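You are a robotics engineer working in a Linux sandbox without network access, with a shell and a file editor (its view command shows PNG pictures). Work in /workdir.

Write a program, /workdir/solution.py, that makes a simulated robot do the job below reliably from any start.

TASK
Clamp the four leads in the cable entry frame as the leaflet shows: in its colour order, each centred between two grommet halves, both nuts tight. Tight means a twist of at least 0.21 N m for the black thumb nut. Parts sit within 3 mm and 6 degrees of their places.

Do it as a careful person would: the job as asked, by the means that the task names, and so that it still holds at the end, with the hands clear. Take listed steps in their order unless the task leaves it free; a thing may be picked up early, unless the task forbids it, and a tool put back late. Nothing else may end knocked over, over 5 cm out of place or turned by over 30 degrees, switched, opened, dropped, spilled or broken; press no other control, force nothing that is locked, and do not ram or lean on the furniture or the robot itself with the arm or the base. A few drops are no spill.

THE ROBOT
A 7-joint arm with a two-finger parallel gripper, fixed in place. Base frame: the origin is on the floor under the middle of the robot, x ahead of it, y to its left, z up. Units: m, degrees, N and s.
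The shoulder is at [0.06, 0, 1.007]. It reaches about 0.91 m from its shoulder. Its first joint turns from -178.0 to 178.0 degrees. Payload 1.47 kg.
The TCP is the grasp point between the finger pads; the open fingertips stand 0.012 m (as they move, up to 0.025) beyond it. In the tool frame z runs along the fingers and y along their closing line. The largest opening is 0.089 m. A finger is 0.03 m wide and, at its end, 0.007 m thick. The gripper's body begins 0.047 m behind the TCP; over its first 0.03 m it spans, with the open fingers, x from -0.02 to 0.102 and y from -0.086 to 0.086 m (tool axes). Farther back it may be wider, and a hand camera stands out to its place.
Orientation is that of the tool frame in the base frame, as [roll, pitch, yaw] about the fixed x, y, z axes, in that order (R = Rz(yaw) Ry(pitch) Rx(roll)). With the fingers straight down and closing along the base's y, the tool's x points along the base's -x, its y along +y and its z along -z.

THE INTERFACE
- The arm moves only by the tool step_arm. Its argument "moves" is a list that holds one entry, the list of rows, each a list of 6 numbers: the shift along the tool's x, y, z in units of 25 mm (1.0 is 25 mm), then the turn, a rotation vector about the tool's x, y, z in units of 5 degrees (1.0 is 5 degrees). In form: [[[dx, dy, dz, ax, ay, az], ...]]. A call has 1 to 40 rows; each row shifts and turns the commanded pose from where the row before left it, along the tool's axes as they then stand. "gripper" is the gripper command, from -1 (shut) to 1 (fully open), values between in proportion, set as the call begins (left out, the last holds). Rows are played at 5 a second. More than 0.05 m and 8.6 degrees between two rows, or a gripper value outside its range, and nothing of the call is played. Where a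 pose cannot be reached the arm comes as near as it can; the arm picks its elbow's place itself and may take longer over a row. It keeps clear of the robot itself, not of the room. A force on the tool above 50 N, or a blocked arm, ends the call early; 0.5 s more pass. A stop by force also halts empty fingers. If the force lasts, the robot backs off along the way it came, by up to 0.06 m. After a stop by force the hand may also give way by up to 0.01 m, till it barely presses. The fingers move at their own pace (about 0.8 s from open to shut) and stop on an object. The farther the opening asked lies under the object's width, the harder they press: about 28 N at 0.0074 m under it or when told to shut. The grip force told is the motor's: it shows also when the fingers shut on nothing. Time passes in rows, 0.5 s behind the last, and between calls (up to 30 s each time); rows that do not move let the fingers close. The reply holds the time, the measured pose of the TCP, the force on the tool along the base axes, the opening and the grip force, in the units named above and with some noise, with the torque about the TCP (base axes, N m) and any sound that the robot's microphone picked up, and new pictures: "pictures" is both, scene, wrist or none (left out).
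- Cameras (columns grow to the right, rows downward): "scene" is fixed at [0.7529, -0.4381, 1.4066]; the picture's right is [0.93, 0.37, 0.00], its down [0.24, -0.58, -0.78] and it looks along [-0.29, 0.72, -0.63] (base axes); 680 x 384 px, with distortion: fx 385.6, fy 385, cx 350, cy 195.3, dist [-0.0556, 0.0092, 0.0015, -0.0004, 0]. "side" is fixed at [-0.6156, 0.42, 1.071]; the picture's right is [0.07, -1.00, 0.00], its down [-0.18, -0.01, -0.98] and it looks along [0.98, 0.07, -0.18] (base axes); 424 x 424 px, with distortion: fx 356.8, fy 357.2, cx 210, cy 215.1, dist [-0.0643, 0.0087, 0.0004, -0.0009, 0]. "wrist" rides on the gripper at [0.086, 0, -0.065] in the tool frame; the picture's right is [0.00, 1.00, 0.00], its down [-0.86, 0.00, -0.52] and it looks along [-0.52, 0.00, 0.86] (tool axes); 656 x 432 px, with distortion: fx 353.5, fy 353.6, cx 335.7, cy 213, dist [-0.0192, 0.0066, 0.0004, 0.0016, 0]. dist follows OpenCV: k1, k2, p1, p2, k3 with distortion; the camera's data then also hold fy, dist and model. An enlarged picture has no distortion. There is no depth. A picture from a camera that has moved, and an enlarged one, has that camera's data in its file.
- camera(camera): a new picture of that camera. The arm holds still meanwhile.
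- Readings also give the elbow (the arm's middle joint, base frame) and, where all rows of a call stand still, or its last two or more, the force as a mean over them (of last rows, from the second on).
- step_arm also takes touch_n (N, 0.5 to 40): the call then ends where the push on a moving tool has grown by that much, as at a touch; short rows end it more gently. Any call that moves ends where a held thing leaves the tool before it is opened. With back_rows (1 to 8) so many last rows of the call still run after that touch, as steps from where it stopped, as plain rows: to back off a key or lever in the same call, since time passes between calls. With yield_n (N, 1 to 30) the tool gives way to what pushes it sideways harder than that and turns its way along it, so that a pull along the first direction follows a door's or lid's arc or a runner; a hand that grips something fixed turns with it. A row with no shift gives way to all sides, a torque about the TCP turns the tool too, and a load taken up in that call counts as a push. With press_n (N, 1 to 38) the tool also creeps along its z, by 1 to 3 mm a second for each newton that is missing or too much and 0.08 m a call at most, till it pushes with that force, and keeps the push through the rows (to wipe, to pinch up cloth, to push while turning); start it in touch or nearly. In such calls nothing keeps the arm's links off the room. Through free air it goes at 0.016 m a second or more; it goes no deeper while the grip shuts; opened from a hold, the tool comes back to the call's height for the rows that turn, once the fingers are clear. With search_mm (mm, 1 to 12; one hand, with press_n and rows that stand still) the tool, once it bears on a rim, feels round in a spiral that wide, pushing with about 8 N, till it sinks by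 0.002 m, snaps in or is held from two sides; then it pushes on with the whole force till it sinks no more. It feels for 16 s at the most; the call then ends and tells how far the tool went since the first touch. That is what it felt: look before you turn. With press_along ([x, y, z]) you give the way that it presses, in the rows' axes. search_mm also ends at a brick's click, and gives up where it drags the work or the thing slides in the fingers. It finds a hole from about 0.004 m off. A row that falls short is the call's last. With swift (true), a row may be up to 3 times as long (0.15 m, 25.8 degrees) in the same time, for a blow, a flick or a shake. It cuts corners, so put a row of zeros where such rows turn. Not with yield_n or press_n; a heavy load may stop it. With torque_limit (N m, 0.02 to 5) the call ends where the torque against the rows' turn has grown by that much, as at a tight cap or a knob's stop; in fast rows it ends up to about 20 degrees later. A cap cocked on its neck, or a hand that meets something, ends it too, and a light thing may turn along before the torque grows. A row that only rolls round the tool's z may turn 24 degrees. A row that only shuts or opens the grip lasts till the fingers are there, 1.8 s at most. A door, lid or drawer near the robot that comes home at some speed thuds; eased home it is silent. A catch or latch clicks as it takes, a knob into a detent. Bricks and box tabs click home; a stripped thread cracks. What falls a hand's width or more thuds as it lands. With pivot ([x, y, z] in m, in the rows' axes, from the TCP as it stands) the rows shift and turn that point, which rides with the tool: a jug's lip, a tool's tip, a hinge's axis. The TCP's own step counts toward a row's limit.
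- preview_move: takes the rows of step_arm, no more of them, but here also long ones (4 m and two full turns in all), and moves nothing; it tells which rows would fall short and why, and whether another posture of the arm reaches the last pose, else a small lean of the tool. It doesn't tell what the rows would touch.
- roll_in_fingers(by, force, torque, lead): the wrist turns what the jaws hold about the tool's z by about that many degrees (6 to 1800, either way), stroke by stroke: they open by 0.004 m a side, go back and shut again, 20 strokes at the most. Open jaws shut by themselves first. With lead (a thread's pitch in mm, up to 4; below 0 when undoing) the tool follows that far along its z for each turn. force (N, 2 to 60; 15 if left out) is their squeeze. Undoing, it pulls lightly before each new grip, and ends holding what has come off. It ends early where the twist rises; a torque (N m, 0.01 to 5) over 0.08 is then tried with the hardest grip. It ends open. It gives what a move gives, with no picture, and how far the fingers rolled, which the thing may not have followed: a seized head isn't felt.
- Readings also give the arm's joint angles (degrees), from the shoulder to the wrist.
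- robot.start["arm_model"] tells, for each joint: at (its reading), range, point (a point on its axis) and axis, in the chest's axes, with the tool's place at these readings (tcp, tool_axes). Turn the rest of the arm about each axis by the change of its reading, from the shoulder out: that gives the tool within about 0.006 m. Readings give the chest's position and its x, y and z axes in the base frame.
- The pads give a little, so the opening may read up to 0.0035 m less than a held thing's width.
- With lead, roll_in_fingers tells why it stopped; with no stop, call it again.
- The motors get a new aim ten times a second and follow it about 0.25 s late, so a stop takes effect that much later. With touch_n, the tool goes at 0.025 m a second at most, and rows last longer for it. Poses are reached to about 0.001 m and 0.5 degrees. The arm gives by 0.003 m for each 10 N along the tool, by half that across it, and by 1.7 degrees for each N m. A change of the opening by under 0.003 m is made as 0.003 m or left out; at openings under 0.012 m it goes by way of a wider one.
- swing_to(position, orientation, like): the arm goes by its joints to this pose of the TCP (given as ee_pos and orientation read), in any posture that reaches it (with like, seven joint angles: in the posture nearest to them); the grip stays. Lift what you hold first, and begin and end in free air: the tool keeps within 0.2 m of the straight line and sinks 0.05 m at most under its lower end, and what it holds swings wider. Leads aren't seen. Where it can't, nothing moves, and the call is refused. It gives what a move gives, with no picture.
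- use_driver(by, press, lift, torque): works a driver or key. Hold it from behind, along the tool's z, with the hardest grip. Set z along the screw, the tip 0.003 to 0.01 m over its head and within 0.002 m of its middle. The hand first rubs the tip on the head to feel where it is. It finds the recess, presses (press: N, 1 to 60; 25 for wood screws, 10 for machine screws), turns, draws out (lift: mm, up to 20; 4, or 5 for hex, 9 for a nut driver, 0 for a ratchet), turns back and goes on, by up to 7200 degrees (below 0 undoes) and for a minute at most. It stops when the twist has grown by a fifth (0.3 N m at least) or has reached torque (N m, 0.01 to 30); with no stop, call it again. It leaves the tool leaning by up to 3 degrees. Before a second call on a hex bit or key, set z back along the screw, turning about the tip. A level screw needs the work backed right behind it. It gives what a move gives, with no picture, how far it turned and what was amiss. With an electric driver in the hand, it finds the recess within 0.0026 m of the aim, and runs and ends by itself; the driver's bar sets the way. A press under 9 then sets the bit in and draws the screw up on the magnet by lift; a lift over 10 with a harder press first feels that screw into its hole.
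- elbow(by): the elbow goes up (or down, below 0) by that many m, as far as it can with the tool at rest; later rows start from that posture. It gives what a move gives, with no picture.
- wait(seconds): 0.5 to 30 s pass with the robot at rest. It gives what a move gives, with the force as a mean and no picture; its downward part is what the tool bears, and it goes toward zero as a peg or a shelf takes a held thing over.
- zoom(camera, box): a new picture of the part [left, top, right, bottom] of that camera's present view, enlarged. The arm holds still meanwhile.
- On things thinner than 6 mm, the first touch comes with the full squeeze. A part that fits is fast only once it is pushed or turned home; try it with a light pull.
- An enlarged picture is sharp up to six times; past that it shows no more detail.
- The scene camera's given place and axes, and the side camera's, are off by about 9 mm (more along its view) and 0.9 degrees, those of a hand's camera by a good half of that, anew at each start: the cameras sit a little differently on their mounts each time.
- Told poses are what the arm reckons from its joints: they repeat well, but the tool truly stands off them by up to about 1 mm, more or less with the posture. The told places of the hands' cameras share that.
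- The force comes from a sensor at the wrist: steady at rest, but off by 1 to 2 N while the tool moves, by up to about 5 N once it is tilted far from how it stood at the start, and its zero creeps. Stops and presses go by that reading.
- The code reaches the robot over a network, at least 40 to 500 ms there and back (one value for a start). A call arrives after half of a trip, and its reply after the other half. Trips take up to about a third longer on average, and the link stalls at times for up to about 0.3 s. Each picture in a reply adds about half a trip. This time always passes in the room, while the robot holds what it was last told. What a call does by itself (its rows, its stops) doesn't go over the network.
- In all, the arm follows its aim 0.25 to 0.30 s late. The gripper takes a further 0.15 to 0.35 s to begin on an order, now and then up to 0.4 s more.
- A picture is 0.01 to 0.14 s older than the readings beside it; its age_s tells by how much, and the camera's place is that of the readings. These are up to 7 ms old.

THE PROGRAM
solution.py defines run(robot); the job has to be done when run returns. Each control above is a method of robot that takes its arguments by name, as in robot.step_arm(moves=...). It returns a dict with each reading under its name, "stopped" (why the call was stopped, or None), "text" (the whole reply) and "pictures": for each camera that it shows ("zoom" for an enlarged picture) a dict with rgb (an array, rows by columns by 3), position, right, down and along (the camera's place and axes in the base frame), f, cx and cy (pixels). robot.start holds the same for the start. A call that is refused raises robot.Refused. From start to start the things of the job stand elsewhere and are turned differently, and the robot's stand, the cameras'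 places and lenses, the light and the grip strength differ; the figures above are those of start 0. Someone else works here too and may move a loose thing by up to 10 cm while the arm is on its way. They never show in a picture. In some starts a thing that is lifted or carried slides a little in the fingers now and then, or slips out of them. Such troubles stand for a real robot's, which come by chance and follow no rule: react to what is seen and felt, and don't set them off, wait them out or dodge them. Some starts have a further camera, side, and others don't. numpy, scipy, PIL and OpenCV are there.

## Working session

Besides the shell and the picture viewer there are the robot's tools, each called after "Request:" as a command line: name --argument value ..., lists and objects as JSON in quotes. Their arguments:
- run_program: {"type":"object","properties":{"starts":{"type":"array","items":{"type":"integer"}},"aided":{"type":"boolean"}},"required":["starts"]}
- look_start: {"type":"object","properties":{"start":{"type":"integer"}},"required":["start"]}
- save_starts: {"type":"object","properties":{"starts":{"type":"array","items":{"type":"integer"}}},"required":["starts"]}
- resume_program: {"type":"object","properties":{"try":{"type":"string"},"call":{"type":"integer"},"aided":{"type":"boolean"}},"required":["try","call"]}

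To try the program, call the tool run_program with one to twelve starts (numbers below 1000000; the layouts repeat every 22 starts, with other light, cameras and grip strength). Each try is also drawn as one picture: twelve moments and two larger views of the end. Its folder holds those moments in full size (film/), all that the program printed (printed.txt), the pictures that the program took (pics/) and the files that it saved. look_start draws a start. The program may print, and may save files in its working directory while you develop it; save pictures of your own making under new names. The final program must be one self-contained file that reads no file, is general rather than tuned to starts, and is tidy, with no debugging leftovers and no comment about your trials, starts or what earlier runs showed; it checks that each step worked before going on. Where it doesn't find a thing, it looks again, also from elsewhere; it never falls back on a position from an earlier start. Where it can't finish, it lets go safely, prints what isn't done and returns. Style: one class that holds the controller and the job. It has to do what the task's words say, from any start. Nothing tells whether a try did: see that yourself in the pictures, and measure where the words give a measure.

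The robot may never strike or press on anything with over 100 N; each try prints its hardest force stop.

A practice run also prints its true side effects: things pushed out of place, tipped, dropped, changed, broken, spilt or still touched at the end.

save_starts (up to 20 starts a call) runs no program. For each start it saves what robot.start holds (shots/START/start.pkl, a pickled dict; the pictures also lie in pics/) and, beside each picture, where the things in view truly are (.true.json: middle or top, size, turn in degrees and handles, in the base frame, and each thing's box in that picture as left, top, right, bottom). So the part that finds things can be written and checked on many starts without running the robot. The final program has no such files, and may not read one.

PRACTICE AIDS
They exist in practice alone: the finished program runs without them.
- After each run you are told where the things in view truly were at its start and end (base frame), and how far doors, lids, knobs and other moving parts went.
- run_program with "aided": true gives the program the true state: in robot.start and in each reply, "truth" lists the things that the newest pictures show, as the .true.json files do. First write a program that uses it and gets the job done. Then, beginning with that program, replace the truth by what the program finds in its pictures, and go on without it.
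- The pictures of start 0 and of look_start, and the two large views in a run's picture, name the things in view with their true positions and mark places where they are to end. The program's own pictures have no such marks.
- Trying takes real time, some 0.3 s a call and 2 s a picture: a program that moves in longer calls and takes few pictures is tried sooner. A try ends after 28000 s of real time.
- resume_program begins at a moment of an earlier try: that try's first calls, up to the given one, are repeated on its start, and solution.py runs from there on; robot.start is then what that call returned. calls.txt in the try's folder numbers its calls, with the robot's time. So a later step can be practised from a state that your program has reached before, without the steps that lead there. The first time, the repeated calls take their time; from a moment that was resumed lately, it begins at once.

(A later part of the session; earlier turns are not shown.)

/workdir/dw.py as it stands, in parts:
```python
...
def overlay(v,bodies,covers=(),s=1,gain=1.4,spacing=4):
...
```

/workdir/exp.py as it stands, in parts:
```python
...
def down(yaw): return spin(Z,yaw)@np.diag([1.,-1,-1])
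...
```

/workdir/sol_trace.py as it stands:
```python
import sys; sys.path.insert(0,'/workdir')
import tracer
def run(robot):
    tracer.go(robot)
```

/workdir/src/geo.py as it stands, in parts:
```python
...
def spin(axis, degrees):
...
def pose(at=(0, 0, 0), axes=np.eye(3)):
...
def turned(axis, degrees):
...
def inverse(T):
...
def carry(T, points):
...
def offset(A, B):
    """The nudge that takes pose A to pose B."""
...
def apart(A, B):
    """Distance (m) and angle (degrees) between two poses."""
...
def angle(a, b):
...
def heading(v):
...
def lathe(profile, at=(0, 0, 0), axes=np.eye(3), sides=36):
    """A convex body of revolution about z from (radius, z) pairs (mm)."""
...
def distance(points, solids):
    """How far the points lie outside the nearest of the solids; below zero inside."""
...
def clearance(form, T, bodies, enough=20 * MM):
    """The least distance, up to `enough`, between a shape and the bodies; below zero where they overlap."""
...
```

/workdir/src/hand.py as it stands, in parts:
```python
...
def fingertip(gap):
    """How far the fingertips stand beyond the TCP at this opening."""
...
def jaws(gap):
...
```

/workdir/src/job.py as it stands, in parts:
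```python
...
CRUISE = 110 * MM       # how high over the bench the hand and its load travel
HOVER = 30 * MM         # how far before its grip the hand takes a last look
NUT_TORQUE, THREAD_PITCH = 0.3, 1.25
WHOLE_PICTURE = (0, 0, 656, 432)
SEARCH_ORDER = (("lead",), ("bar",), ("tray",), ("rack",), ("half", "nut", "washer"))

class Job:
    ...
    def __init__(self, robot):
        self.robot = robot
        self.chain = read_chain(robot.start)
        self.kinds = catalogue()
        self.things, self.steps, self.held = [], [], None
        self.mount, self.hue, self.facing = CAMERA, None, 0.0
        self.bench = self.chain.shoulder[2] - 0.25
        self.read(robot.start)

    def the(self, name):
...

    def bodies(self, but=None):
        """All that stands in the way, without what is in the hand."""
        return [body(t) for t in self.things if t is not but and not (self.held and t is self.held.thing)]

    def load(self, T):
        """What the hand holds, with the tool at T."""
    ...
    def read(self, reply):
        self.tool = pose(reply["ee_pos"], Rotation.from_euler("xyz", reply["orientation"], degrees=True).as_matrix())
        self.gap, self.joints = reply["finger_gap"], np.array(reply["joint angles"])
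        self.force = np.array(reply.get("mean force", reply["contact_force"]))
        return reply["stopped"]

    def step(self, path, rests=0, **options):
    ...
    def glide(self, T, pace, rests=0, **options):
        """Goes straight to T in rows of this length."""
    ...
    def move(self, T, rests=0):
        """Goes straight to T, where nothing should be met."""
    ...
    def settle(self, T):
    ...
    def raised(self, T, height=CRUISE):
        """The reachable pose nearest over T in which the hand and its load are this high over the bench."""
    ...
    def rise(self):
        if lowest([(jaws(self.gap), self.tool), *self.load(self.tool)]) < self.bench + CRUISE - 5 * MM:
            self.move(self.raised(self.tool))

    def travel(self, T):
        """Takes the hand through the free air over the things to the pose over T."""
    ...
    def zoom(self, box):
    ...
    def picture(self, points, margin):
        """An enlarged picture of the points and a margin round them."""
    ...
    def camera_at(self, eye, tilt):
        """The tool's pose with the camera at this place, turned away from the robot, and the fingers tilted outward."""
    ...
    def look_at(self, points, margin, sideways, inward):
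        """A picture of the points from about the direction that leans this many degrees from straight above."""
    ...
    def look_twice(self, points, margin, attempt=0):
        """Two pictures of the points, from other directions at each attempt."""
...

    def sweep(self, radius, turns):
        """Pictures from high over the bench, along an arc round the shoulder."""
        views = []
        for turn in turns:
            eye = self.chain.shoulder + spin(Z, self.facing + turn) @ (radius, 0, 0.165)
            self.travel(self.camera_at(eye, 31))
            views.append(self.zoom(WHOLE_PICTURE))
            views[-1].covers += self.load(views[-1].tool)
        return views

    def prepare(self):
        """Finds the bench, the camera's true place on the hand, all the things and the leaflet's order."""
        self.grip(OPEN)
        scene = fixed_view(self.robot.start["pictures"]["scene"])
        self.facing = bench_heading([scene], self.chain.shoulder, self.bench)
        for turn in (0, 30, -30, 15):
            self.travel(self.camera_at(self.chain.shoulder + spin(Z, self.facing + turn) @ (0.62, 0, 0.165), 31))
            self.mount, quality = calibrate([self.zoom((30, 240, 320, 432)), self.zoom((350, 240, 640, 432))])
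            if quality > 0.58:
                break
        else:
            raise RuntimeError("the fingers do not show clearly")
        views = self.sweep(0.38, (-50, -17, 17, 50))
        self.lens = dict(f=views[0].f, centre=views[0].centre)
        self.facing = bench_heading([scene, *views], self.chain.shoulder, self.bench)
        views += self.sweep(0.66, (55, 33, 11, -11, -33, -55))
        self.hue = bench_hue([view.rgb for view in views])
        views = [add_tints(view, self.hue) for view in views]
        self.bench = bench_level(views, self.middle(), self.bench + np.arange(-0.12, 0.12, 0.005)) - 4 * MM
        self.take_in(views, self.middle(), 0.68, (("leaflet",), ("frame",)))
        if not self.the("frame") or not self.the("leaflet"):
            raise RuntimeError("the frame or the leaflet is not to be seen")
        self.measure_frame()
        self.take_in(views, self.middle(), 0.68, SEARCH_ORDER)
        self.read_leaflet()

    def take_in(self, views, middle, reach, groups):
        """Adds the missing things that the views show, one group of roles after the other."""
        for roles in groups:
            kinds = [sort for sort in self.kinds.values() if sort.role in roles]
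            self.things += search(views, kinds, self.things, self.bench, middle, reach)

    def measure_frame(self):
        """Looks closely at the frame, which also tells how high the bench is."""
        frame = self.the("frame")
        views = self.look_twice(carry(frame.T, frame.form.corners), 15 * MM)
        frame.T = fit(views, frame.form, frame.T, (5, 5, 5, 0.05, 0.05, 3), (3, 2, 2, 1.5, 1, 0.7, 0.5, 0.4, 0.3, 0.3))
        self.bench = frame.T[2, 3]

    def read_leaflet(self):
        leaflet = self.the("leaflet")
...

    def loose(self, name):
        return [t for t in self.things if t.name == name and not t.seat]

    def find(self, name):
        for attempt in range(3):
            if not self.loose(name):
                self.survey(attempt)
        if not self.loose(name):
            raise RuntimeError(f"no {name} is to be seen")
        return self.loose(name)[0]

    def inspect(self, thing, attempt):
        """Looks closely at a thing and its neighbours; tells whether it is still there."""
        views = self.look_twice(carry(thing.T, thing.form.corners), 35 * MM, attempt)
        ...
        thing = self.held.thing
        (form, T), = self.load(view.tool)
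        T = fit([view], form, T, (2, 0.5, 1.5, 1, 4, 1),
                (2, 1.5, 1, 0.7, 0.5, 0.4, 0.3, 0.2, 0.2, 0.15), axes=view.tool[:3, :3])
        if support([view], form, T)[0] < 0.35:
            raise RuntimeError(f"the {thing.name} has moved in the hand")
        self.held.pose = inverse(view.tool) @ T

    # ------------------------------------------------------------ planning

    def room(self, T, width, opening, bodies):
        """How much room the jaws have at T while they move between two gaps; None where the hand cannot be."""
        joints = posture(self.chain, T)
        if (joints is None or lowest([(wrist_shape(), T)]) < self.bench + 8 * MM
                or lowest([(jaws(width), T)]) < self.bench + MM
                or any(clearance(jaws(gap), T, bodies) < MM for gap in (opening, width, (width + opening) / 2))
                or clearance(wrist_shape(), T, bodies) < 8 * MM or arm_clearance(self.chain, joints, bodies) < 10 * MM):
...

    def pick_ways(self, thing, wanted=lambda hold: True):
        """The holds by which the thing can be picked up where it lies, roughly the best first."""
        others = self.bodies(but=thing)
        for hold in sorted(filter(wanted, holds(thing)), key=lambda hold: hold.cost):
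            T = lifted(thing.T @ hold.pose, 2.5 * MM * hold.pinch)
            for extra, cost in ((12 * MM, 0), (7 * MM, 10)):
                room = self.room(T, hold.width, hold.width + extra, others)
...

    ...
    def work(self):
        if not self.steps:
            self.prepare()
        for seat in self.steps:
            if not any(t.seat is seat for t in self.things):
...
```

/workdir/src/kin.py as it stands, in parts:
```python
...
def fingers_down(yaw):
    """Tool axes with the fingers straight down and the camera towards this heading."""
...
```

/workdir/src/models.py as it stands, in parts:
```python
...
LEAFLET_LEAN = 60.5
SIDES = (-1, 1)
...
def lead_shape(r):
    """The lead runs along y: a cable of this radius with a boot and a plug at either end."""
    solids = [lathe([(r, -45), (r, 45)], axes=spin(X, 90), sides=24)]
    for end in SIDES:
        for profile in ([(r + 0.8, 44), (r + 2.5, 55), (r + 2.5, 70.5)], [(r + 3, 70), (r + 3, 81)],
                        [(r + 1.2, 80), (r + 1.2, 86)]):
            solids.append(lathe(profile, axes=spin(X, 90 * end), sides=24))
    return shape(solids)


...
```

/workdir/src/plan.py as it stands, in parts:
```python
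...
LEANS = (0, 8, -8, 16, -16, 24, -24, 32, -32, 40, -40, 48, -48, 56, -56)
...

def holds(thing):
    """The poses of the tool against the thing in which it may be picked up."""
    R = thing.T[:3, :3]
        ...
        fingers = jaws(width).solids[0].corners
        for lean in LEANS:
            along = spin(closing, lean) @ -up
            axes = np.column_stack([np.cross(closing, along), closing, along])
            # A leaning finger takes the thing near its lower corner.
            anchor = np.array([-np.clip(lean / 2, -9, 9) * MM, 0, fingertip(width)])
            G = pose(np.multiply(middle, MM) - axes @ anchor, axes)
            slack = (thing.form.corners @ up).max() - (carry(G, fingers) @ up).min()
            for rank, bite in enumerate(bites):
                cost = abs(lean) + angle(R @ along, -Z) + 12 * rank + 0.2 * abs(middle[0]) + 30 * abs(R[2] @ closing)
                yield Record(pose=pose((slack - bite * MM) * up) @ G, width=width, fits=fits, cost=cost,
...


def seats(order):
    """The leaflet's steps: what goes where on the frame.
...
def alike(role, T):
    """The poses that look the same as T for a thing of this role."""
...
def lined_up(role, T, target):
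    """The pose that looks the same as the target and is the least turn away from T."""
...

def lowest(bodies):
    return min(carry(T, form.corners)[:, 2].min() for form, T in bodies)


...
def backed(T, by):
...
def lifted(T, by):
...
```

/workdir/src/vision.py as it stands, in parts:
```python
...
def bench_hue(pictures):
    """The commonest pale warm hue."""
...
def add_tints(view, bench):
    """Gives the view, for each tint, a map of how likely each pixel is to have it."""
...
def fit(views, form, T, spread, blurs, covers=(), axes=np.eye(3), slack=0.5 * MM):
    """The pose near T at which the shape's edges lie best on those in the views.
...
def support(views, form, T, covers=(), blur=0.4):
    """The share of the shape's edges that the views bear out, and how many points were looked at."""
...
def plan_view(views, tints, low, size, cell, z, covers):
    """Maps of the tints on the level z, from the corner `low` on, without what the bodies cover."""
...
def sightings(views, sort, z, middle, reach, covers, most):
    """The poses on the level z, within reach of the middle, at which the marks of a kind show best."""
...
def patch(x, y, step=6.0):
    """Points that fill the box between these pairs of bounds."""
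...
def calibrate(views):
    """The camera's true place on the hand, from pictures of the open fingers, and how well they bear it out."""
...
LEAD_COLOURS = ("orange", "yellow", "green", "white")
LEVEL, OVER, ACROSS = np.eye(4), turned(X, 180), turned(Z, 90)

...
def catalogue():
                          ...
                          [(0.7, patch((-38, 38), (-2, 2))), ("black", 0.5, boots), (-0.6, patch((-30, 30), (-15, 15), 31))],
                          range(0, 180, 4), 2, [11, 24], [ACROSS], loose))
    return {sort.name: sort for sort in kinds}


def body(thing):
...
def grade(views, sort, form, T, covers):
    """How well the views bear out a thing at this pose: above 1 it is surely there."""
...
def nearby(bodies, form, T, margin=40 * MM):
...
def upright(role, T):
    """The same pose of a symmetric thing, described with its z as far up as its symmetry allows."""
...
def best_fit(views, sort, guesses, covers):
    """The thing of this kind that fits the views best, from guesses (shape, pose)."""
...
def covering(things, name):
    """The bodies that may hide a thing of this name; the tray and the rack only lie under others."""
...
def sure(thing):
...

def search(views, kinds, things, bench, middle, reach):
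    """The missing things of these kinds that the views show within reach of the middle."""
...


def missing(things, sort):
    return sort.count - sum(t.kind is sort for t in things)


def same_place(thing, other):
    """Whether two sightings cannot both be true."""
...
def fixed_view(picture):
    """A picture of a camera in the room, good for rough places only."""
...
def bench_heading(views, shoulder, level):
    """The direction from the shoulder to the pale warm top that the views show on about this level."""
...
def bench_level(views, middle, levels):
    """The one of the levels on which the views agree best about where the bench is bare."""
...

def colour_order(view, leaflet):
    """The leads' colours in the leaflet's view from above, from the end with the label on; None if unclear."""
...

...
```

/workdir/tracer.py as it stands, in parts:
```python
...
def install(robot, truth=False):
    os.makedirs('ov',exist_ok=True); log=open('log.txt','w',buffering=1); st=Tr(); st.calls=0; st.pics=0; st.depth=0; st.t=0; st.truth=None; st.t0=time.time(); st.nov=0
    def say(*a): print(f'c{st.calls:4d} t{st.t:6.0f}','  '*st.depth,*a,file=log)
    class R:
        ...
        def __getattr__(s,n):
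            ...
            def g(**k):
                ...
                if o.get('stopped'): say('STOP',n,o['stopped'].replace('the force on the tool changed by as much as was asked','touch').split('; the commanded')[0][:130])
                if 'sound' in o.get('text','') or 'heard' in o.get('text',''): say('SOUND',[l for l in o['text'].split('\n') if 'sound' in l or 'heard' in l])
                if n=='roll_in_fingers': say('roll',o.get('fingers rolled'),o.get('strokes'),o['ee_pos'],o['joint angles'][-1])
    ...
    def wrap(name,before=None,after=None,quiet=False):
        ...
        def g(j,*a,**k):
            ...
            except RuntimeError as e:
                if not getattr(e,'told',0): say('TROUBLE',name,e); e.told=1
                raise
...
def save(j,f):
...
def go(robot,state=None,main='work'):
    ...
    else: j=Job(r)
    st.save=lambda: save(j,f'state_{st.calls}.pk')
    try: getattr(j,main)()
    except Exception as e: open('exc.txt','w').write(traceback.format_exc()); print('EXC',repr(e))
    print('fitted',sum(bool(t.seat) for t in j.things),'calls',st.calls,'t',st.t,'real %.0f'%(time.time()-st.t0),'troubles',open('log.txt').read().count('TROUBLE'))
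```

View /workdir/tmp/m.png

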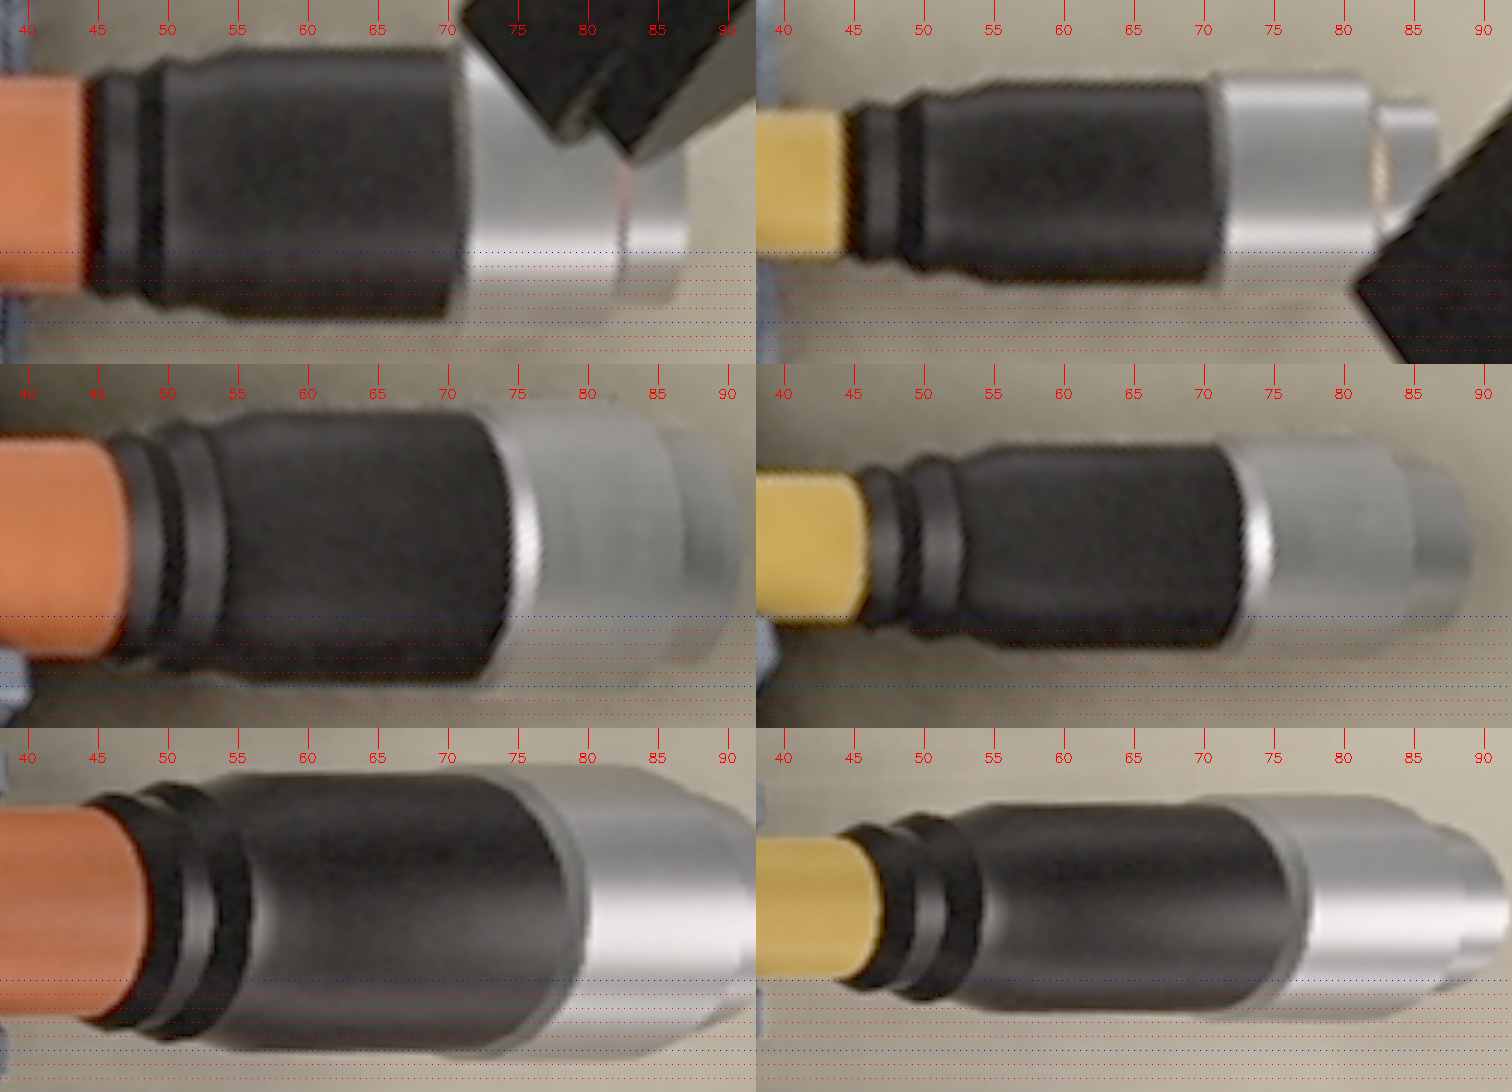

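```bash
cd /workdir
python3 - <<'E'
s=open('src/models.py').read()
s=s.replace('''        for profile in ([(r + 0.8, 44), (r + 2.5, 55), (r + 2.5, 70.5)], [(r + 3, 70), (r + 3, 81)],
                        [(r + 1.2, 80), (r + 1.2, 86)]):
            solids.append(lathe(profile, axes=spin(X, 90 * end), sides=24))''','''        for profile in ([(0.15, 44), (0.7, 45.7), (0.1, 48)], [(0.2, 47.8), (1.5, 49.6), (1, 51.6)],
                        [(0.9, 51.4), (2.2, 55), (2.2, 71)], [(2.3, 70.5), (3, 71.5), (3, 81.2), (2.3, 82)],
                        [(1, 81), (1, 86)]):
            solids.append(lathe(np.add(profile, (r, 0)), axes=spin(X, 90 * end), sides=24))''')
s=s.replace("a cable of this radius with a boot and a plug","a cable of this radius with a ribbed boot and a plug")
open('src/models.py','w').write(s)

s=open('src/vision.py').read()
a=s.index("def search("); b=s.index("def missing(")
s=s[:a]+'''def search(views, kinds, things, bench, middle, reach, anyhow=False):
    """The missing things of these kinds that the views show within reach of the middle.

    With `anyhow` they may also have tumbled, or lie on top of others."""
    found, new = [], []
    for sort in kinds:
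        covers, wanted = covering(things, sort.name), missing(things, sort)
        if wanted:
            levels = [*sort.levels, *(HIGH_LEVELS if anyhow and sort.tumbles else ())]
            rests = [*sort.rests, *(sort.tumbles if anyhow else ())]
            seen = sorted((s for z in levels for s in sightings(views, sort, bench + z, middle, reach, covers, wanted + 3)),
                          key=lambda s: -s[0])[:wanted + 3]
            found += [best_fit(views, sort, [(form, T @ rest) for form in sort.forms for rest in rests], covers)
                      for strength, T in seen if strength > 0.6 * seen[0][0]]
    for thing in sorted(filter(sure, found), key=lambda t: -t.grade):
        if missing(things + new, thing.kind) and not any(same_place(thing, other) for other in things + new):
            new.append(thing)
    return new


'''+s[b:]
s=s.replace('''LEVEL, OVER, ACROSS =''','''HIGH_LEVELS = np.array([24, 36, 48, 60, 72]) * MM
LEVEL, OVER, ACROSS =''')
s=s.replace("2, [11, 24], [ACROSS], loose))","2, [11, 24], [ACROSS], loose, [ACROSS @ turned(X, 18 * s) for s in SIDES]))")
s=s.replace('''def colour_order(''','''def bench_outline(views, level, middle):
    """The corners of the bench's top."""
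    low, cell = middle[:2] - 0.8, 0.008
    bare = plan_view(views, ["bench"], low, (200, 200), cell, level, [])["bench"] > 0.5
    bare = cv2.morphologyEx(bare.astype(np.uint8), cv2.MORPH_OPEN, np.ones((3, 3), np.uint8))
    contours = cv2.findContours(bare, cv2.RETR_EXTERNAL, cv2.CHAIN_APPROX_SIMPLE)[0]
    return np.float32(low + cell * cv2.convexHull(max(contours, key=cv2.contourArea))[:, 0])


def colour_order(''')
open('src/vision.py','w').write(s)

s=open('src/plan.py').read()
s=s.replace('''def holds(thing):
    """The poses of the tool against the thing in which it may be picked up."""''','''def holds(thing, corners=(1,)):
    """The poses of the tool against the thing in which it may be picked up.

    A leaning finger takes the thing near its lower corner (1), in its middle (0) or near its upper corner (-1)."""''')
s=s.replace("        for lean in LEANS:\n","        for lean, corner in itertools.product(LEANS, corners):\n")
s=s.replace('''            # A leaning finger takes the thing near its lower corner.
            anchor = np.array([-np.clip(lean / 2, -9, 9) * MM, 0, fingertip(width)])''','''            anchor = np.array([-corner * np.clip(lean / 2, -9, 9) * MM, 0, fingertip(width)])''')
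s=s.replace("            for rank, bite in enumerate(bites):\n","            for rank, bite in enumerate(np.add(bites, (1 - corner) * 9 * abs(np.sin(np.radians(lean))))):\n")
s=s.replace('''def lowest(''','''def levelled(R):
    """The axes turned the least way till one of them is upright."""
    up = max((s * axis for axis in R.T for s in SIDES), key=lambda axis: axis[2])
    return spin(np.cross(up, Z), angle(up, Z)) @ R


def turnings(thing, seat):
    """The axes with which a thing may be put down to get nearer to the way up that its seat asks, the best first."""
    R = levelled(thing.T[:3, :3])
    top = R[:, 2] * np.sign(seat.pose[2, 2])
    if thing.role in ("lead", "washer") or top[2] > 0.5 or thing.role == "bar" and top[2] < -0.5:
        return [[R]]
    if top[2] < -0.5:
        return [[spin(R[:, 1], 90 * s) @ R for s in SIDES]]
    tops = [top, -top] if thing.role == "bar" else [top]
    return [[spin(np.cross(top, Z), degrees) @ R for top in tops] for degrees in (90, 70, 50, 38)]


def sits(thing, seat, frame):
    """Whether a thing lies at its seat, or no higher over it than where it is let go."""
    miss = offset(lined_up(thing.role, thing.T, frame @ seat.pose), thing.T)
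    return (np.linalg.norm(miss[:2]) < 2 * MM and -2 * MM < miss[2] < 2 * MM + seat.lift * (thing.role == "nut")
            and np.degrees(np.linalg.norm(miss[3:])) < (8 if thing.role in ("washer", "nut") else 4))


def lowest(''')
open('src/plan.py','w').write(s)

s=open('src/job.py').read()
s=s.replace('''        self.things, self.steps, self.held = [], [], None
        self.mount, self.hue, self.facing = CAMERA, None, 0.0
        self.bench = self.chain.shoulder[2] - 0.25
''','''        self.things, self.steps, self.held = [], [], None
        self.mount, self.lens, self.hue = CAMERA, None, None
        self.bench, self.facing, self.outline = self.chain.shoulder[2] - 0.25, 0.0, None
''')
s=s.replace('''    def bodies(self, but=None):
        """All that stands in the way, without what is in the hand."""
        return [body(t) for t in self.things if t is not but and not (self.held and t is self.held.thing)]
''','''    def loose(self, name):
        return [t for t in self.things if t.name == name and not t.seat]

    def lying(self, but=None):
        """The things that are not in the hand."""
        return [t for t in self.things if t is not but and not (self.held and t is self.held.thing)]

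    def bodies(self, but=None):
        return [body(t) for t in self.lying(but)]

    def forget(self, thing):
        self.things = [t for t in self.things if t is not thing]
''')
s=s.replace('''        self.force = np.array(reply.get("mean force", reply["contact_force"]))
        return reply["stopped"]
''','''        if self.held and ("left the tool" in (reply["stopped"] or "") or self.gap < self.held.hold.width - 6 * MM):
            thing, self.held = self.held.thing, None
            self.forget(thing)
            raise RuntimeError(f"the {thing.name} has slipped out of the fingers")
        return reply["stopped"]
''')
s=s.replace('''            self.move(self.raised(self.tool))
''','''            self.move(self.raised(self.tool))
''')
a=s.index("    def prepare("); b=s.index("    # ------------------------------------------------------------ planning")
s=s[:a]+'''    def prepare(self):
        """Finds the bench, the camera's true place on the hand, all the things and the leaflet's order."""
        self.things = []
        self.grip(OPEN)
        scene = fixed_view(self.robot.start["pictures"]["scene"])
        self.facing = self.facing or bench_heading([scene], self.chain.shoulder, self.bench)
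        for turn in (0, 30, -30, 15):
            self.travel(self.overhead(0.62, turn))
            self.mount, quality = calibrate([self.zoom((30, 240, 320, 432)), self.zoom((350, 240, 640, 432))])
            if quality > 0.58:
                break
        else:
            raise RuntimeError("the fingers do not show clearly")
        views = self.sweep(0.38, (-50, -17, 17, 50))
        self.lens = dict(f=views[0].f, centre=views[0].centre)
        self.facing = bench_heading([scene, *views], self.chain.shoulder, self.bench)
        views += self.sweep(0.66, (55, 33, 11, -11, -33, -55))
        self.hue = bench_hue([view.rgb for view in views])
        views = [add_tints(view, self.hue) for view in views]
        self.bench = bench_level(views, self.middle(), self.bench + np.arange(-0.12, 0.12, 0.005)) - 4 * MM
        self.outline = bench_outline(views, self.bench, self.middle())
        self.take_in(views, self.middle(), 0.68, (("leaflet",), ("frame",)))
        frame = self.the("frame")
        if not frame or not self.the("leaflet"):
            raise RuntimeError("the frame or the leaflet is not to be seen")
        close = self.look_twice(carry(frame.T, frame.form.corners), 15 * MM)
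        frame.T = fit(close, *body(frame), (5, 5, 5, 0.05, 0.05, 3), (3, 2, *FINER))
        self.bench = frame.T[2, 3]
        self.take_in(views, self.middle(), 0.68, SEARCH_ORDER)
        self.read_leaflet()

    def take_in(self, views, middle, reach, groups, anyhow=False):
        """Adds the missing things that the views show, one group of roles after the other."""
        for roles in groups:
            kinds = [sort for sort in self.kinds.values() if sort.role in roles and missing(self.things, sort)]
            self.things += search(views, kinds, self.lying(), self.bench, middle, reach, anyhow)

    def read_leaflet(self):
        leaflet = self.the("leaflet")
        panel = carry(leaflet.T @ turned(X, LEAFLET_LEAN), np.c_[patch((67, 200), (9, 96), 200), np.zeros(4)] * MM)
        for sideways, inward in ((0, 35), (20, 30), (-20, 30), (0, 20)):
            view = self.look_at(panel, 15 * MM, sideways, inward)
            order = colour_order(view, fit([view], *body(leaflet), (4, 4, 1, 0.2, 0.05, 1), (3, 2, 1.5, 1, 0.7, 0.5)))
            leads = [self.find(colour + " lead")[0] for colour in order or ()]
            if leads:
                self.steps = seats([(lead.name, "blue half" if lead.form.high[0] > 9 * MM else "black half")
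                                    for lead in leads])
                return
        raise RuntimeError("the leaflet cannot be read")

    def survey(self, attempt):
        """Looks over the whole bench, from other places at each attempt, and finds all the loose things anew."""
        turns = np.linspace(-58, 58, 6 + attempt % 2)
        near, far = ((0.42, 0.62), (0.48, 0.68), (0.36, 0.56))[attempt % 3]
        views = self.sweep(near, turns[::2]) + self.sweep(far, turns[::-1])
        self.find_frame(views)
        self.things = [t for t in self.things
                       if t.seat or t.role in ("frame", "leaflet") or self.held and t is self.held.thing]
        self.take_in(views, self.middle(), 0.68, SEARCH_ORDER)
        self.take_in(views, self.middle(), 0.68, SEARCH_ORDER, anyhow=True)

    def find(self, name):
        """The loose things of this name, looked for if need be."""
        for attempt in range(3):
            if not self.loose(name):
                self.survey(attempt)
        if not self.loose(name):
            raise RuntimeError(f"no {name} is to be seen")
        return self.loose(name)

    def look_around(self, place, attempt):
        """Looks for what has gone missing near a place."""
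        middle = np.r_[place[:2], self.bench + 20 * MM]
        views = self.look_twice(middle[None], 0.2, attempt)
        self.take_in(views, middle, 0.17, SEARCH_ORDER, anyhow=True)

    def refit(self, views, thing):
        """Corrects a thing's pose by the views; tells whether they show it."""
        guesses = [body(thing), (thing.form, pose(thing.T[:3, 3], levelled(thing.T[:3, :3])))]
        seen = best_fit(views, thing.kind, guesses, covering(self.lying(but=thing), thing.name))
        if sure(seen):
            thing.T = seen.T
        return sure(seen)

    def inspect(self, thing, attempt):
        """Looks closely at a thing and its neighbours, and at the frame if that is among them."""
        views = self.look_twice(carry(thing.T, thing.form.corners), 35 * MM, attempt)
        for other in self.lying(but=thing):
            if not other.seat and clearance(*body(thing), [body(other)], 30 * MM) < 30 * MM:
                if other.role == "frame":
                    self.see_frame(views, [body(thing)])
                elif other.role != "leaflet":
                    self.refit(views, other)
        if not self.refit(views, thing):
            self.forget(thing)
            self.look_around(thing.T[:3, 3], attempt + 1)
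            raise RuntimeError(f"the {thing.name} is not where it was")

    def see_frame(self, views, covers):
        """Corrects the frame's pose by close views."""
        frame = self.the("frame")
        for blurs in (FINER, (6, 5, 4, 3, 2, *FINER)):
            T = fit(views, *body(frame), (3, 3, 1, 0.05, 0.05, 2), blurs, covers)
            if support(views, frame.form, T, covers)[0] > 0.45:
                return self.set_frame(T)
        raise RuntimeError("the frame is not where it was")

    def find_frame(self, views):
        """Finds the frame in wide views, wherever it has got to."""
        frame = self.the("frame")
        seen = best_fit(views, frame.kind, [body(frame)], [])
        if not sure(seen):
            seen = next(iter(search(views, [frame.kind], [], self.bench, frame.T[:3, 3], 0.15)), None)
        if not seen:
            raise RuntimeError("the frame is not to be seen")
        self.set_frame(seen.T)

    def set_frame(self, T):
        """Notes the frame's pose, and with it that of all the parts on it."""
        frame = self.the("frame")
        frame.T, frame.form.riders = T, [(t.form, t.on_frame) for t in self.things if t.seat]
        for thing in self.things:
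            if thing.seat:
                thing.T = T @ thing.on_frame

    def see_load(self, view):
        """Corrects how the held thing sits in the hand, where it may have slid."""
        (form, T), = self.load(view.tool)
        axes, fits = view.tool[:3, :3], []
        for x, z in ((0, 0), (0, 4), (4, 0), (-4, 0), (0, 8)):
            U = fit([view], form, pose(axes @ (x, 0, z) * MM) @ T, (3, 0.5, 3, 1, 5, 1), (2, *FINER), axes=axes)
            fits.append((support([view], form, U, blur=0.2)[0] - 0.003 * np.hypot(x, z), U))
        quality, T = max(fits, key=lambda result: result[0])
        if quality < 0.4:
            raise RuntimeError(f"the {self.held.thing.name} has shifted in the hand")
        self.held.pose = inverse(view.tool) @ T

'''+s[b:]
s=s.replace('''    def sweep(self, radius, turns):''','''    def overhead(self, radius, turn):
        """A pose high over the bench with the camera looking straight down."""
        return self.camera_at(self.chain.shoulder + spin(Z, self.facing + turn) @ (radius, 0, 0.165), 31)

    def sweep(self, radius, turns):''')
s=s.replace('''            eye = self.chain.shoulder + spin(Z, self.facing + turn) @ (radius, 0, 0.165)
            self.travel(self.camera_at(eye, 31))
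''','''            self.travel(self.overhead(radius, turn))
''')
s=s.replace("SEARCH_ORDER = (","FINER = (2, 1.5, 1, 0.7, 0.5, 0.4, 0.3, 0.2, 0.2, 0.15)\nSEARCH_ORDER = (")
a=s.index("    def pick_ways(")
s=s[:a]+'''    def pick_ways(self, thing, choices):
        """Those of the holds by which the thing can be picked up where it lies, roughly the best first."""
        others = self.bodies(but=thing)
        for hold in sorted(choices, key=lambda hold: hold.cost):
            T = lifted(thing.T @ hold.pose, 2.5 * MM * hold.pinch)
            for extra, cost in ((12 * MM, 0), (7 * MM, 10)):
                room = self.room(T, hold.width, hold.width + extra, others)
                if room:
                    yield Record(hold=hold, opening=hold.width + extra, cost=hold.cost + room.cost + cost)
                    break

    def ending(self, thing, grip, width, targets, lift):
        """The best of the target poses at which a thing can be let go with the tool at `grip` on it, or None."""
        others = self.bodies(but=thing)
        ends = [(target, lifted(target @ grip, lift)) for target in targets]
        for target, T in sorted(ends, key=lambda end: -end[1][:3, 0] @ (end[1][:3, 3] - self.chain.shoulder)):
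            room = self.room(T, width, width + 6 * MM, others)
            if room:
                return Record(target=target, cost=room.cost)
        return None

    def plan(self, thing, choices, targets, lift):
        """The best of the holds to take the thing to one of the target poses with, or None."""
        best = None
        for way in self.pick_ways(thing, choices):
            if best and way.hold.cost > best.cost - 12:
                break
            end = self.ending(thing, way.hold.pose, way.hold.width, targets, max(lift, 2.5 * MM * way.hold.pinch))
            if end and (not best or way.cost + end.cost < best.cost):
                best = Record(hold=way.hold, opening=way.opening, cost=way.cost + end.cost, target=end.target)
        return best

    def free_places(self, thing, attitudes):
        """For a few free spots of the bench, the poses in which the thing can lie there, turned from these axes."""
        others = self.bodies(but=thing)
        spots = np.array([self.chain.shoulder + spin(Z, self.facing + turn) @ (radius * X)
                          for radius in (0.38, 0.44, 0.5, 0.56, 0.62) for turn in range(-48, 49, 6)])
        spots[:, 2] = self.bench + 5 * MM
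        space = np.min([distance(carry(inverse(T), spots), form.solids) for form, T in others]
                       + [[cv2.pointPolygonTest(self.outline, spot[:2], True) - 30 * MM for spot in spots]], axis=0)
        worth = np.minimum(space, 0.11) - 0.05 * np.linalg.norm(spots - thing.T[:3, 3], axis=1)
        for spot in spots[np.argsort(-worth)[:4]]:
            poses = [pose(spot, spin(Z, yaw) @ R) for R in attitudes for yaw in range(0, 360, 30)]
            poses = [lifted(T, self.bench - lowest([(thing.form, T)])) for T in poses]
            yield [T for T in poses if clearance(thing.form, T, others, 25 * MM) > 20 * MM]

    # ------------------------------------------------------------ handling

    def pick(self, thing, way):
        hold = way.hold
        self.grip(way.opening)
        self.travel(backed(thing.T @ hold.pose, HOVER))
        self.move(backed(thing.T @ hold.pose, HOVER))
        view = self.picture(carry(thing.T, thing.form.corners), 12 * MM)
        covers = nearby(covering(self.lying(but=thing), thing.name), *body(thing))
        spread = (3, 3, 0.02, 0.02, 0.02, 2) if thing.role in ("lead", "bar") else (3, 3, 0.5, 1, 1, 3)
        T = fit([view], *body(thing), spread, FINER, covers)
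        if grade([view], thing.kind, thing.form, T, covers) < 0.9:
            raise RuntimeError(f"the {thing.name} is not where it was")
        thing.T = lined_up(thing.role, thing.T, T)
        grasp = thing.T @ hold.pose
        self.move(backed(grasp, 14 * MM), 2)
        if hold.pinch:
            self.move(backed(grasp, 5 * MM))
            self.glide(backed(grasp, -3 * MM), MM, touch_n=3)
        else:
            self.glide(grasp, 3 * MM, 2, touch_n=5)
        if apart(self.tool, grasp)[0] > 3.5 * MM:
            raise RuntimeError(f"the fingers met something beside the {thing.name}")
        self.grip(0)
        if not -4.5 * MM < self.gap - hold.width < 2.5 * MM:
            raise RuntimeError(f"the {thing.name} is not well in the hand")
        short = carry(inverse(grasp), self.tool[:3, 3]) * (1, 0, 1)
        self.held = Record(thing=thing, hold=hold, pose=inverse(hold.pose @ pose(short)))
        self.move(backed(self.tool, HOVER))

    def release(self):
        """Lets go and backs off."""
        self.held.thing.T = self.tool @ self.held.pose
        width, self.held = self.held.hold.width, None
        self.grip(width + 6 * MM)
        self.move(backed(self.tool, HOVER))

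    def put_down(self, target):
        """Lays the held thing on the bench at the target pose."""
        thing, T = self.held.thing, target @ inverse(self.held.pose)
        self.travel(T)
        self.glide(lifted(T, 15 * MM), 10 * MM, touch_n=8)
        self.glide(lifted(T, max(0, self.bench + MM - lowest([(jaws(self.gap), T)]))), 2 * MM, touch_n=6)
        self.release()
        thing.T = lifted(pose(thing.T[:3, 3], levelled(thing.T[:3, :3])), 0)
        thing.T = lifted(thing.T, self.bench - lowest([body(thing)]))

    def put_away(self):
        """Lays the held thing on a free spot of the bench."""
        thing, grip = self.held.thing, inverse(self.held.pose)
        attitude = (self.tool @ self.held.pose)[:3, :3]
        for R in (levelled(attitude), attitude):
            for targets in self.free_places(thing, [R]):
                end = self.ending(thing, grip, self.held.hold.width, targets, 8 * MM)
                if end:
                    return self.put_down(end.target)
        raise RuntimeError(f"no room to put the {thing.name} down")

    def lay_ready(self, thing, seat):
        """Moves a thing that cannot be fitted from where it lies to a free spot, turning it over by steps."""
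        for attitudes in turnings(thing, seat):
            turning = angle(attitudes[0][2], thing.T[2, :3]) > 30
            choices = list(holds(thing, (1, 0, -1) if turning else (1,)))
            for targets in self.free_places(thing, attitudes):
                way = self.plan(thing, choices, targets, 3 * MM)
                if way:
                    self.pick(thing, way)
                    return self.put_down(way.target)
        raise RuntimeError(f"no way to take the {thing.name}")

    def insert(self, seat):
        """Takes the held thing to its seat and lets go there."""
        thing, frame = self.held.thing, self.the("frame")
        end = self.ending(thing, inverse(self.held.pose), self.held.hold.width, alike(thing.role, frame.T @ seat.pose),
                          seat.lift + 3 * MM)
        if not end:
            raise RuntimeError(f"the {thing.name} cannot be fitted as it is held")
        target = inverse(frame.T) @ end.target

        def over(height, aside=(0, 0)):
            T = frame.T @ pose(np.r_[aside, 0] * MM) @ target
            return lifted(lined_up(thing.role, self.tool @ self.held.pose, T) @ inverse(self.held.pose), height)

        def look():
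            places = (self.tool @ self.held.pose, frame.T @ target)
            view = self.picture(np.vstack([carry(T, thing.form.corners) for T in places]), 30 * MM)
            self.see_load(view)
            self.see_frame([view], self.load(view.tool))

        self.travel(lifted(end.target @ inverse(self.held.pose), seat.entry + 20 * MM))
        look()
        for asides in ([(0, 0)] * 2, [(0, 0), (0, 0), (0.5, 0), (-0.5, 0)], [(0, 0), (0, 0.6), (0, -0.6)],
                       [(1, 0), (-1, 0), (0, 1.1), (0, -1.1)]):
            self.move(over(seat.entry + 6 * MM))
            look()
            for aside in asides:
                self.settle(over(min(self.height_over(seat), seat.entry) + 1.5 * MM, aside))
                self.glide(lifted(self.tool, seat.lift - seat.press - self.height_over(seat)), 1.5 * MM, touch_n=seat.touch)
                if self.height_over(seat) < seat.lift + 2.5 * MM:
                    self.release()
                    thing.T = lifted(lined_up(thing.role, thing.T, frame.T @ target), seat.lift * (thing.role == "nut"))
                    return
        raise RuntimeError(f"the {thing.name} does not go in")

    def height_over(self, seat):
        """How high the held thing is over its seat."""
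        return (self.tool @ self.held.pose)[2, 3] - (self.the("frame").T @ seat.pose)[2, 3]

    def tighten(self, nut):
        """Rolls a nut down its stud till it is tight."""
        frame = self.the("frame")

        def grasp():
            place = (frame.T @ pose((*nut.seat.pose[:2, 3], nut.on_frame[2, 3])))[:3, 3]
            return pose(place + (fingertip(0.03) - 3.5 * MM) * Z, fingers_down(heading(place - self.chain.shoulder)))

        self.rise()
        self.grip(0.042)
        self.travel(lifted(grasp(), HOVER))
        self.move(lifted(grasp(), HOVER))
        self.see_frame([self.picture(carry(nut.T, nut.form.corners), 45 * MM)], [])
        self.settle(lifted(grasp(), 12 * MM))
        self.move(grasp(), 2)
        for _ in range(8):
            stopped = self.read(self.robot.roll_in_fingers(by=1800, force=20, torque=NUT_TORQUE, lead=THREAD_PITCH))
            if stopped:
                break
        self.move(lifted(self.tool, HOVER))
        seat = nut.seat
        self.seat(nut, None)
        nut.T = frame.T @ seat.pose
        self.inspect(nut, 0)
        self.seat(nut, seat)
        if "torque asked for" not in (stopped or "") or nut.on_frame[2, 3] > seat.pose[2, 3] + 2 * MM:
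            raise RuntimeError("the nut is not tight")

    # ------------------------------------------------------------ the steps

    def seat(self, thing, seat):
        """Notes that a thing sits at this seat, or at none."""
        frame = self.the("frame").T
        thing.seat, thing.on_frame = seat, inverse(frame) @ thing.T
        self.set_frame(frame)

    def choose(self, seat):
        """The loose part for a seat: first one that lies on the frame, then one that is the right way up."""
        frame = self.the("frame")
        return min(self.find(seat.name), key=lambda t: (clearance(*body(t), [body(frame)]) > 15 * MM,
                                                        -round(t.T[2, 2] * seat.pose[2, 2]), apart(t.T, frame.T)[0]))

    def fill_seat(self, seat, attempt):
        """Takes one step towards having a part at this seat, which counts once it has been seen there."""
        frame = self.the("frame")
        thing = self.choose(seat)
        self.inspect(thing, attempt)
        for other in self.steps:
            if other.name == seat.name and not self.filled(other) and sits(thing, other, frame.T):
                return self.seat(thing, other)
        way = self.plan(thing, [hold for hold in holds(thing) if hold.fits], alike(thing.role, frame.T @ seat.pose), seat.lift)
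        if way:
            self.pick(thing, way)
            self.insert(seat)
        else:
            self.lay_ready(thing, seat)

    def filled(self, seat):
        return any(t.seat is seat for t in self.things)

    def recover(self, attempt):
        """Gets the hand empty and clear after a step went wrong, and looks at how things lie now."""
        place = self.tool[:3, 3]
        if not self.held:
            self.grip(max(self.gap + 6 * MM, 20 * MM))
        if lowest([(jaws(self.gap), self.tool), *self.load(self.tool)]) < self.bench + CRUISE - HOVER:
            self.glide(backed(self.tool, HOVER), 5 * MM, touch_n=25)
        frame = self.the("frame")
        self.find_frame(self.look_twice(frame.T[None, :3, 3], 0.22, attempt))
        if self.held:
            self.put_away()
        elif attempt % 3 == 0:
            self.survey(attempt // 3)
        elif any(missing(self.things, sort) for sort in self.kinds.values()):
            self.look_around(place, attempt)

    def work(self):
        tasks = [("prepare", None)]
        self.prepare()
        for seat in self.steps:
            troubled = False
            for attempt in range(14):
                if self.filled(seat):
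                    break
                try:
                    if troubled:
                        self.recover(attempt)
                    troubled = False
                    self.fill_seat(seat, attempt)
                except RuntimeError:
                    troubled = True
            else:
                raise RuntimeError("gave up")
        for nut in [t for t in self.things if t.role == "nut"]:
            self.tighten(nut)
        self.rise()
'''
s=s.replace('''        tasks = [("prepare", None)]
        self.prepare()
''','''        if not self.steps:
            self.prepare()
''')
open('src/job.py','w').write(s)
E
cat > hooks.py <<'E'
from dw import *
def add(st,dw):
    say,d6,ov,wrap=st.say,st.d6,st.ov,st.wrap
    def desc(j,t): return '%s r%.0f a%.0f z%.1f t%.0f'%(t.name,100*np.linalg.norm(t.T[:2,3]-[.06,0]),heading(t.T[:3,3]-[.06,0,0]),(t.T[2,3]-j.bench)/MM,angle(t.T[:3,2],Z))
    def miss(j): return [n for n,k in j.kinds.items() if missing(j.things,k)]
    def a_zoom(j,v,b,box): st.view=v; st.meta[st.calls]=dict(tool=v.tool,gap=v.gap,held=j.held and (j.held.thing.name,j.held.pose))
    st.meta={}; wrap('zoom',after=a_zoom,quiet=True)
    def a_prep(j,r,b): say('!bench',round(j.bench,4),'facing',round(j.facing),'missing',miss(j),'weak',[(t.name,round(t.grade,2)) for t in j.things if t.grade<1.25 and t.role not in('rack','tray')]); st.save()
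    wrap('prepare',after=a_prep,quiet=True)
    def a_take(j,r,b,*a,**k):
        new=[t for t in j.things if not any(t is u for u in b)]
        if j.steps and len(new)<4: say('!found',[desc(j,t)+' g%.2f'%t.grade for t in new],'missing',miss(j))
    wrap('take_in',lambda j,*a,**k:list(j.things),a_take,True)
    wrap('seat',after=lambda j,r,b,t,s:s and (say('SEAT',t.name,d6(lined_up(t.role,t.on_frame,s.pose),t.on_frame)),st.save()),quiet=True)
    def a_two(j,r,b,*a,**k): st.two=r
    wrap('look_twice',after=a_two,quiet=True)
    def a_refit(j,r,b,views,t):
        say('refit' if r else '!refit failed',desc(j,t),'d',d6(b,lined_up(t.role,b,t.T)))
        cv2.imwrite(f'ov/{st.calls:04d}_refit_{t.role}.jpg',np.hstack([overlay(v,[body(t)],gain=1.6) for v in views[:2]]))
    wrap('refit',lambda j,v,t:t.T,a_refit,True)
    def a_plan(j,w,b,t,*a,**k):
        say(('' if w and w.cost<45 else '!')+'plan %s %.1fs'%(t.name,time.time()-b),w and 'lean %.0f/%.0f extra %.0f cost %.0f pinch %d at %s'%(angle((t.T@w.hold.pose)[:3,2],-Z),angle((w.target@w.hold.pose)[:3,2],-Z),(w.opening-w.hold.width)/MM,w.cost,w.hold.pinch,(carry(w.hold.pose,[0,0,fingertip(w.hold.width)])/MM).round(1)))
    wrap('plan',lambda *a,**k:time.time(),a_plan,True)
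    def a_pick(j,r,b,t,w):
        say('picked d',d6(b,t.T),'gap %.1f'%(j.gap/MM)); ov('pick',st.view,[body(t)])
    wrap('pick',lambda j,t,w:t.T,a_pick,True)
    def a_load(j,r,b,v):
        s=support([v],*j.load(v.tool)[0],blur=.2); say(('!' if s[0]<.52 else '')+'load',j.held.thing.role,d6(b,j.held.pose),'s%.2f n%d'%s,'gap %.1f'%(j.gap/MM))
    wrap('see_load',lambda j,v:j.held.pose,a_load,True)
    def a_frame(j,r,b,vs,c):
        F=j.the('frame'); s=support(vs,*body(F),c); say(('!' if apart(b,F.T)[0]>2*MM or s[0]<.52 else '')+'frame d',d6(b,F.T,b[:3,:3]),'z %.2f'%((F.T[2,3]-j.bench)/MM),'s%.2f n%d'%s)
        if j.held: ov('frame',vs[0],[body(F)]+list(c),[])
    wrap('see_frame',lambda j,*a:j.the('frame').T,a_frame,True)
    def a_ff(j,r,b,vs): say('!find_frame d',d6(b,j.the('frame').T,b[:3,:3]))
    wrap('find_frame',lambda j,*a:j.the('frame').T,a_ff,True)
    def a_glide(j,r,b,*a,**k):
        if r and j.held: say('   at',(carry(inverse(j.the('frame').T),(j.tool@j.held.pose)[:3,3])/MM).round(1))
    wrap('glide',None,a_glide,True)
    def b_rel(j): say('release at',(carry(inverse(j.the('frame').T),(j.tool@j.held.pose)[:3,3])/MM).round(1),st.last['contact_force'])
    wrap('release',b_rel,None,True)
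    for n in ('survey','look_around','recover','put_away','lay_ready','tighten'): wrap(n,lambda j,*a,n=n,**k:say(('' if n=='tighten' else '!')+n,*[x for x in a if isinstance(x,int)]),None,True)
    for n in ('insert','read_leaflet','travel','move','fill_seat','inspect'): wrap(n,quiet=True)
E
python3 - <<'E'
s=open('/workdir/tracer.py').read()
s=s.replace("say('TROUBLE',name,e)","say('!TROUBLE',name,str(e).split('; the comm')[0])").replace("say('SOUND',","say('!SOUND',")
s=s.replace("st.save=lambda: save(j,f'state_{st.calls}.pk')","st.save=lambda: (save(j,f'state_{st.calls}.pk'),pickle.dump(st.meta,open('meta.pk','wb')))")
s=s.replace("    print('fitted'","    st.save()\n    print('fitted'").replace("'real %.0f'%(time.time()-st.t0)","'real %.0f cpu %.0f'%(time.time()-st.t0,time.process_time())")
s=s.replace("f'c{st.calls:4d} t{st.t:6.0f}','  '*st.depth,","f'c{st.calls}',")
open('/workdir/tracer.py','w').write(s)
E
python3 -c "import tracer"
```

```text
(no output)
```

Request:
run_program --starts '[1,6]'

```text
start 1: the program ran to its end; ended at 645 s after 389 calls; force stops 0; side effects: ef low2 is still touched; picture: runs/023_start1/film.png
truly, at the start (base frame, m): 
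truly, at the end (base frame, m): 
EXC Refused('it found no way there; nothing moved')
fitted 0 calls 388 t 644.5 real 923 cpu 26 troubles 4

start 6: the program ran to its end; ended at 2063 s after 1262 calls; force stops 0; side effects: ef low2 is still touched; picture: runs/023_start6/film.png
truly, at the start (base frame, m): cable entry frame middle [0.327, 0.493, 0.782], turned 68.0 degrees; orange sample lead middle [0.131, 0.605, 0.765], turned -45.0 degrees; blue grommet half middle [0.236, 0.324, 0.749], turned 174.0 degrees; blue grommet half middle [0.588, 0.11, 0.749], turned -57.0 degrees; yellow sample lead middle [0.166, 0.569, 0.763], turned -45.0 degrees; black grommet half middle [0.42, 0.144, 0.749], turned -24.0 degrees; black grommet half middle [0.484, 0.021, 0.749], turned -77.0 degrees; green sample lead middle [0.058, 0.779, 0.751], turned -40.0 degrees; blue grommet half middle [0.68, 0.029, 0.749], turned -176.0 degrees; blue grommet half middle [0.441, 0.338, 0.749], turned -67.0 degrees; white sample lead middle [0.095, 0.64, 0.763], turned -45.0 degrees; black grommet half middle [0.569, -0.055, 0.749], turned 100.0 degrees; black grommet half middle [0.307, 0.221, 0.749], turned -71.0 degrees; clamp bar middle [0.537, 0.358, 0.756], turned -46.0 degrees; brass washer middle [0.507, 0.281, 0.756], turned -137.0 degrees; brass washer middle [0.548, 0.263, 0.747], turned -141.0 degrees
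truly, at the end (base frame, m): 
EXC RuntimeError('gave up')
fitted 0 calls 1262 t 2063.1 real 2688 cpu 65 troubles 13
```

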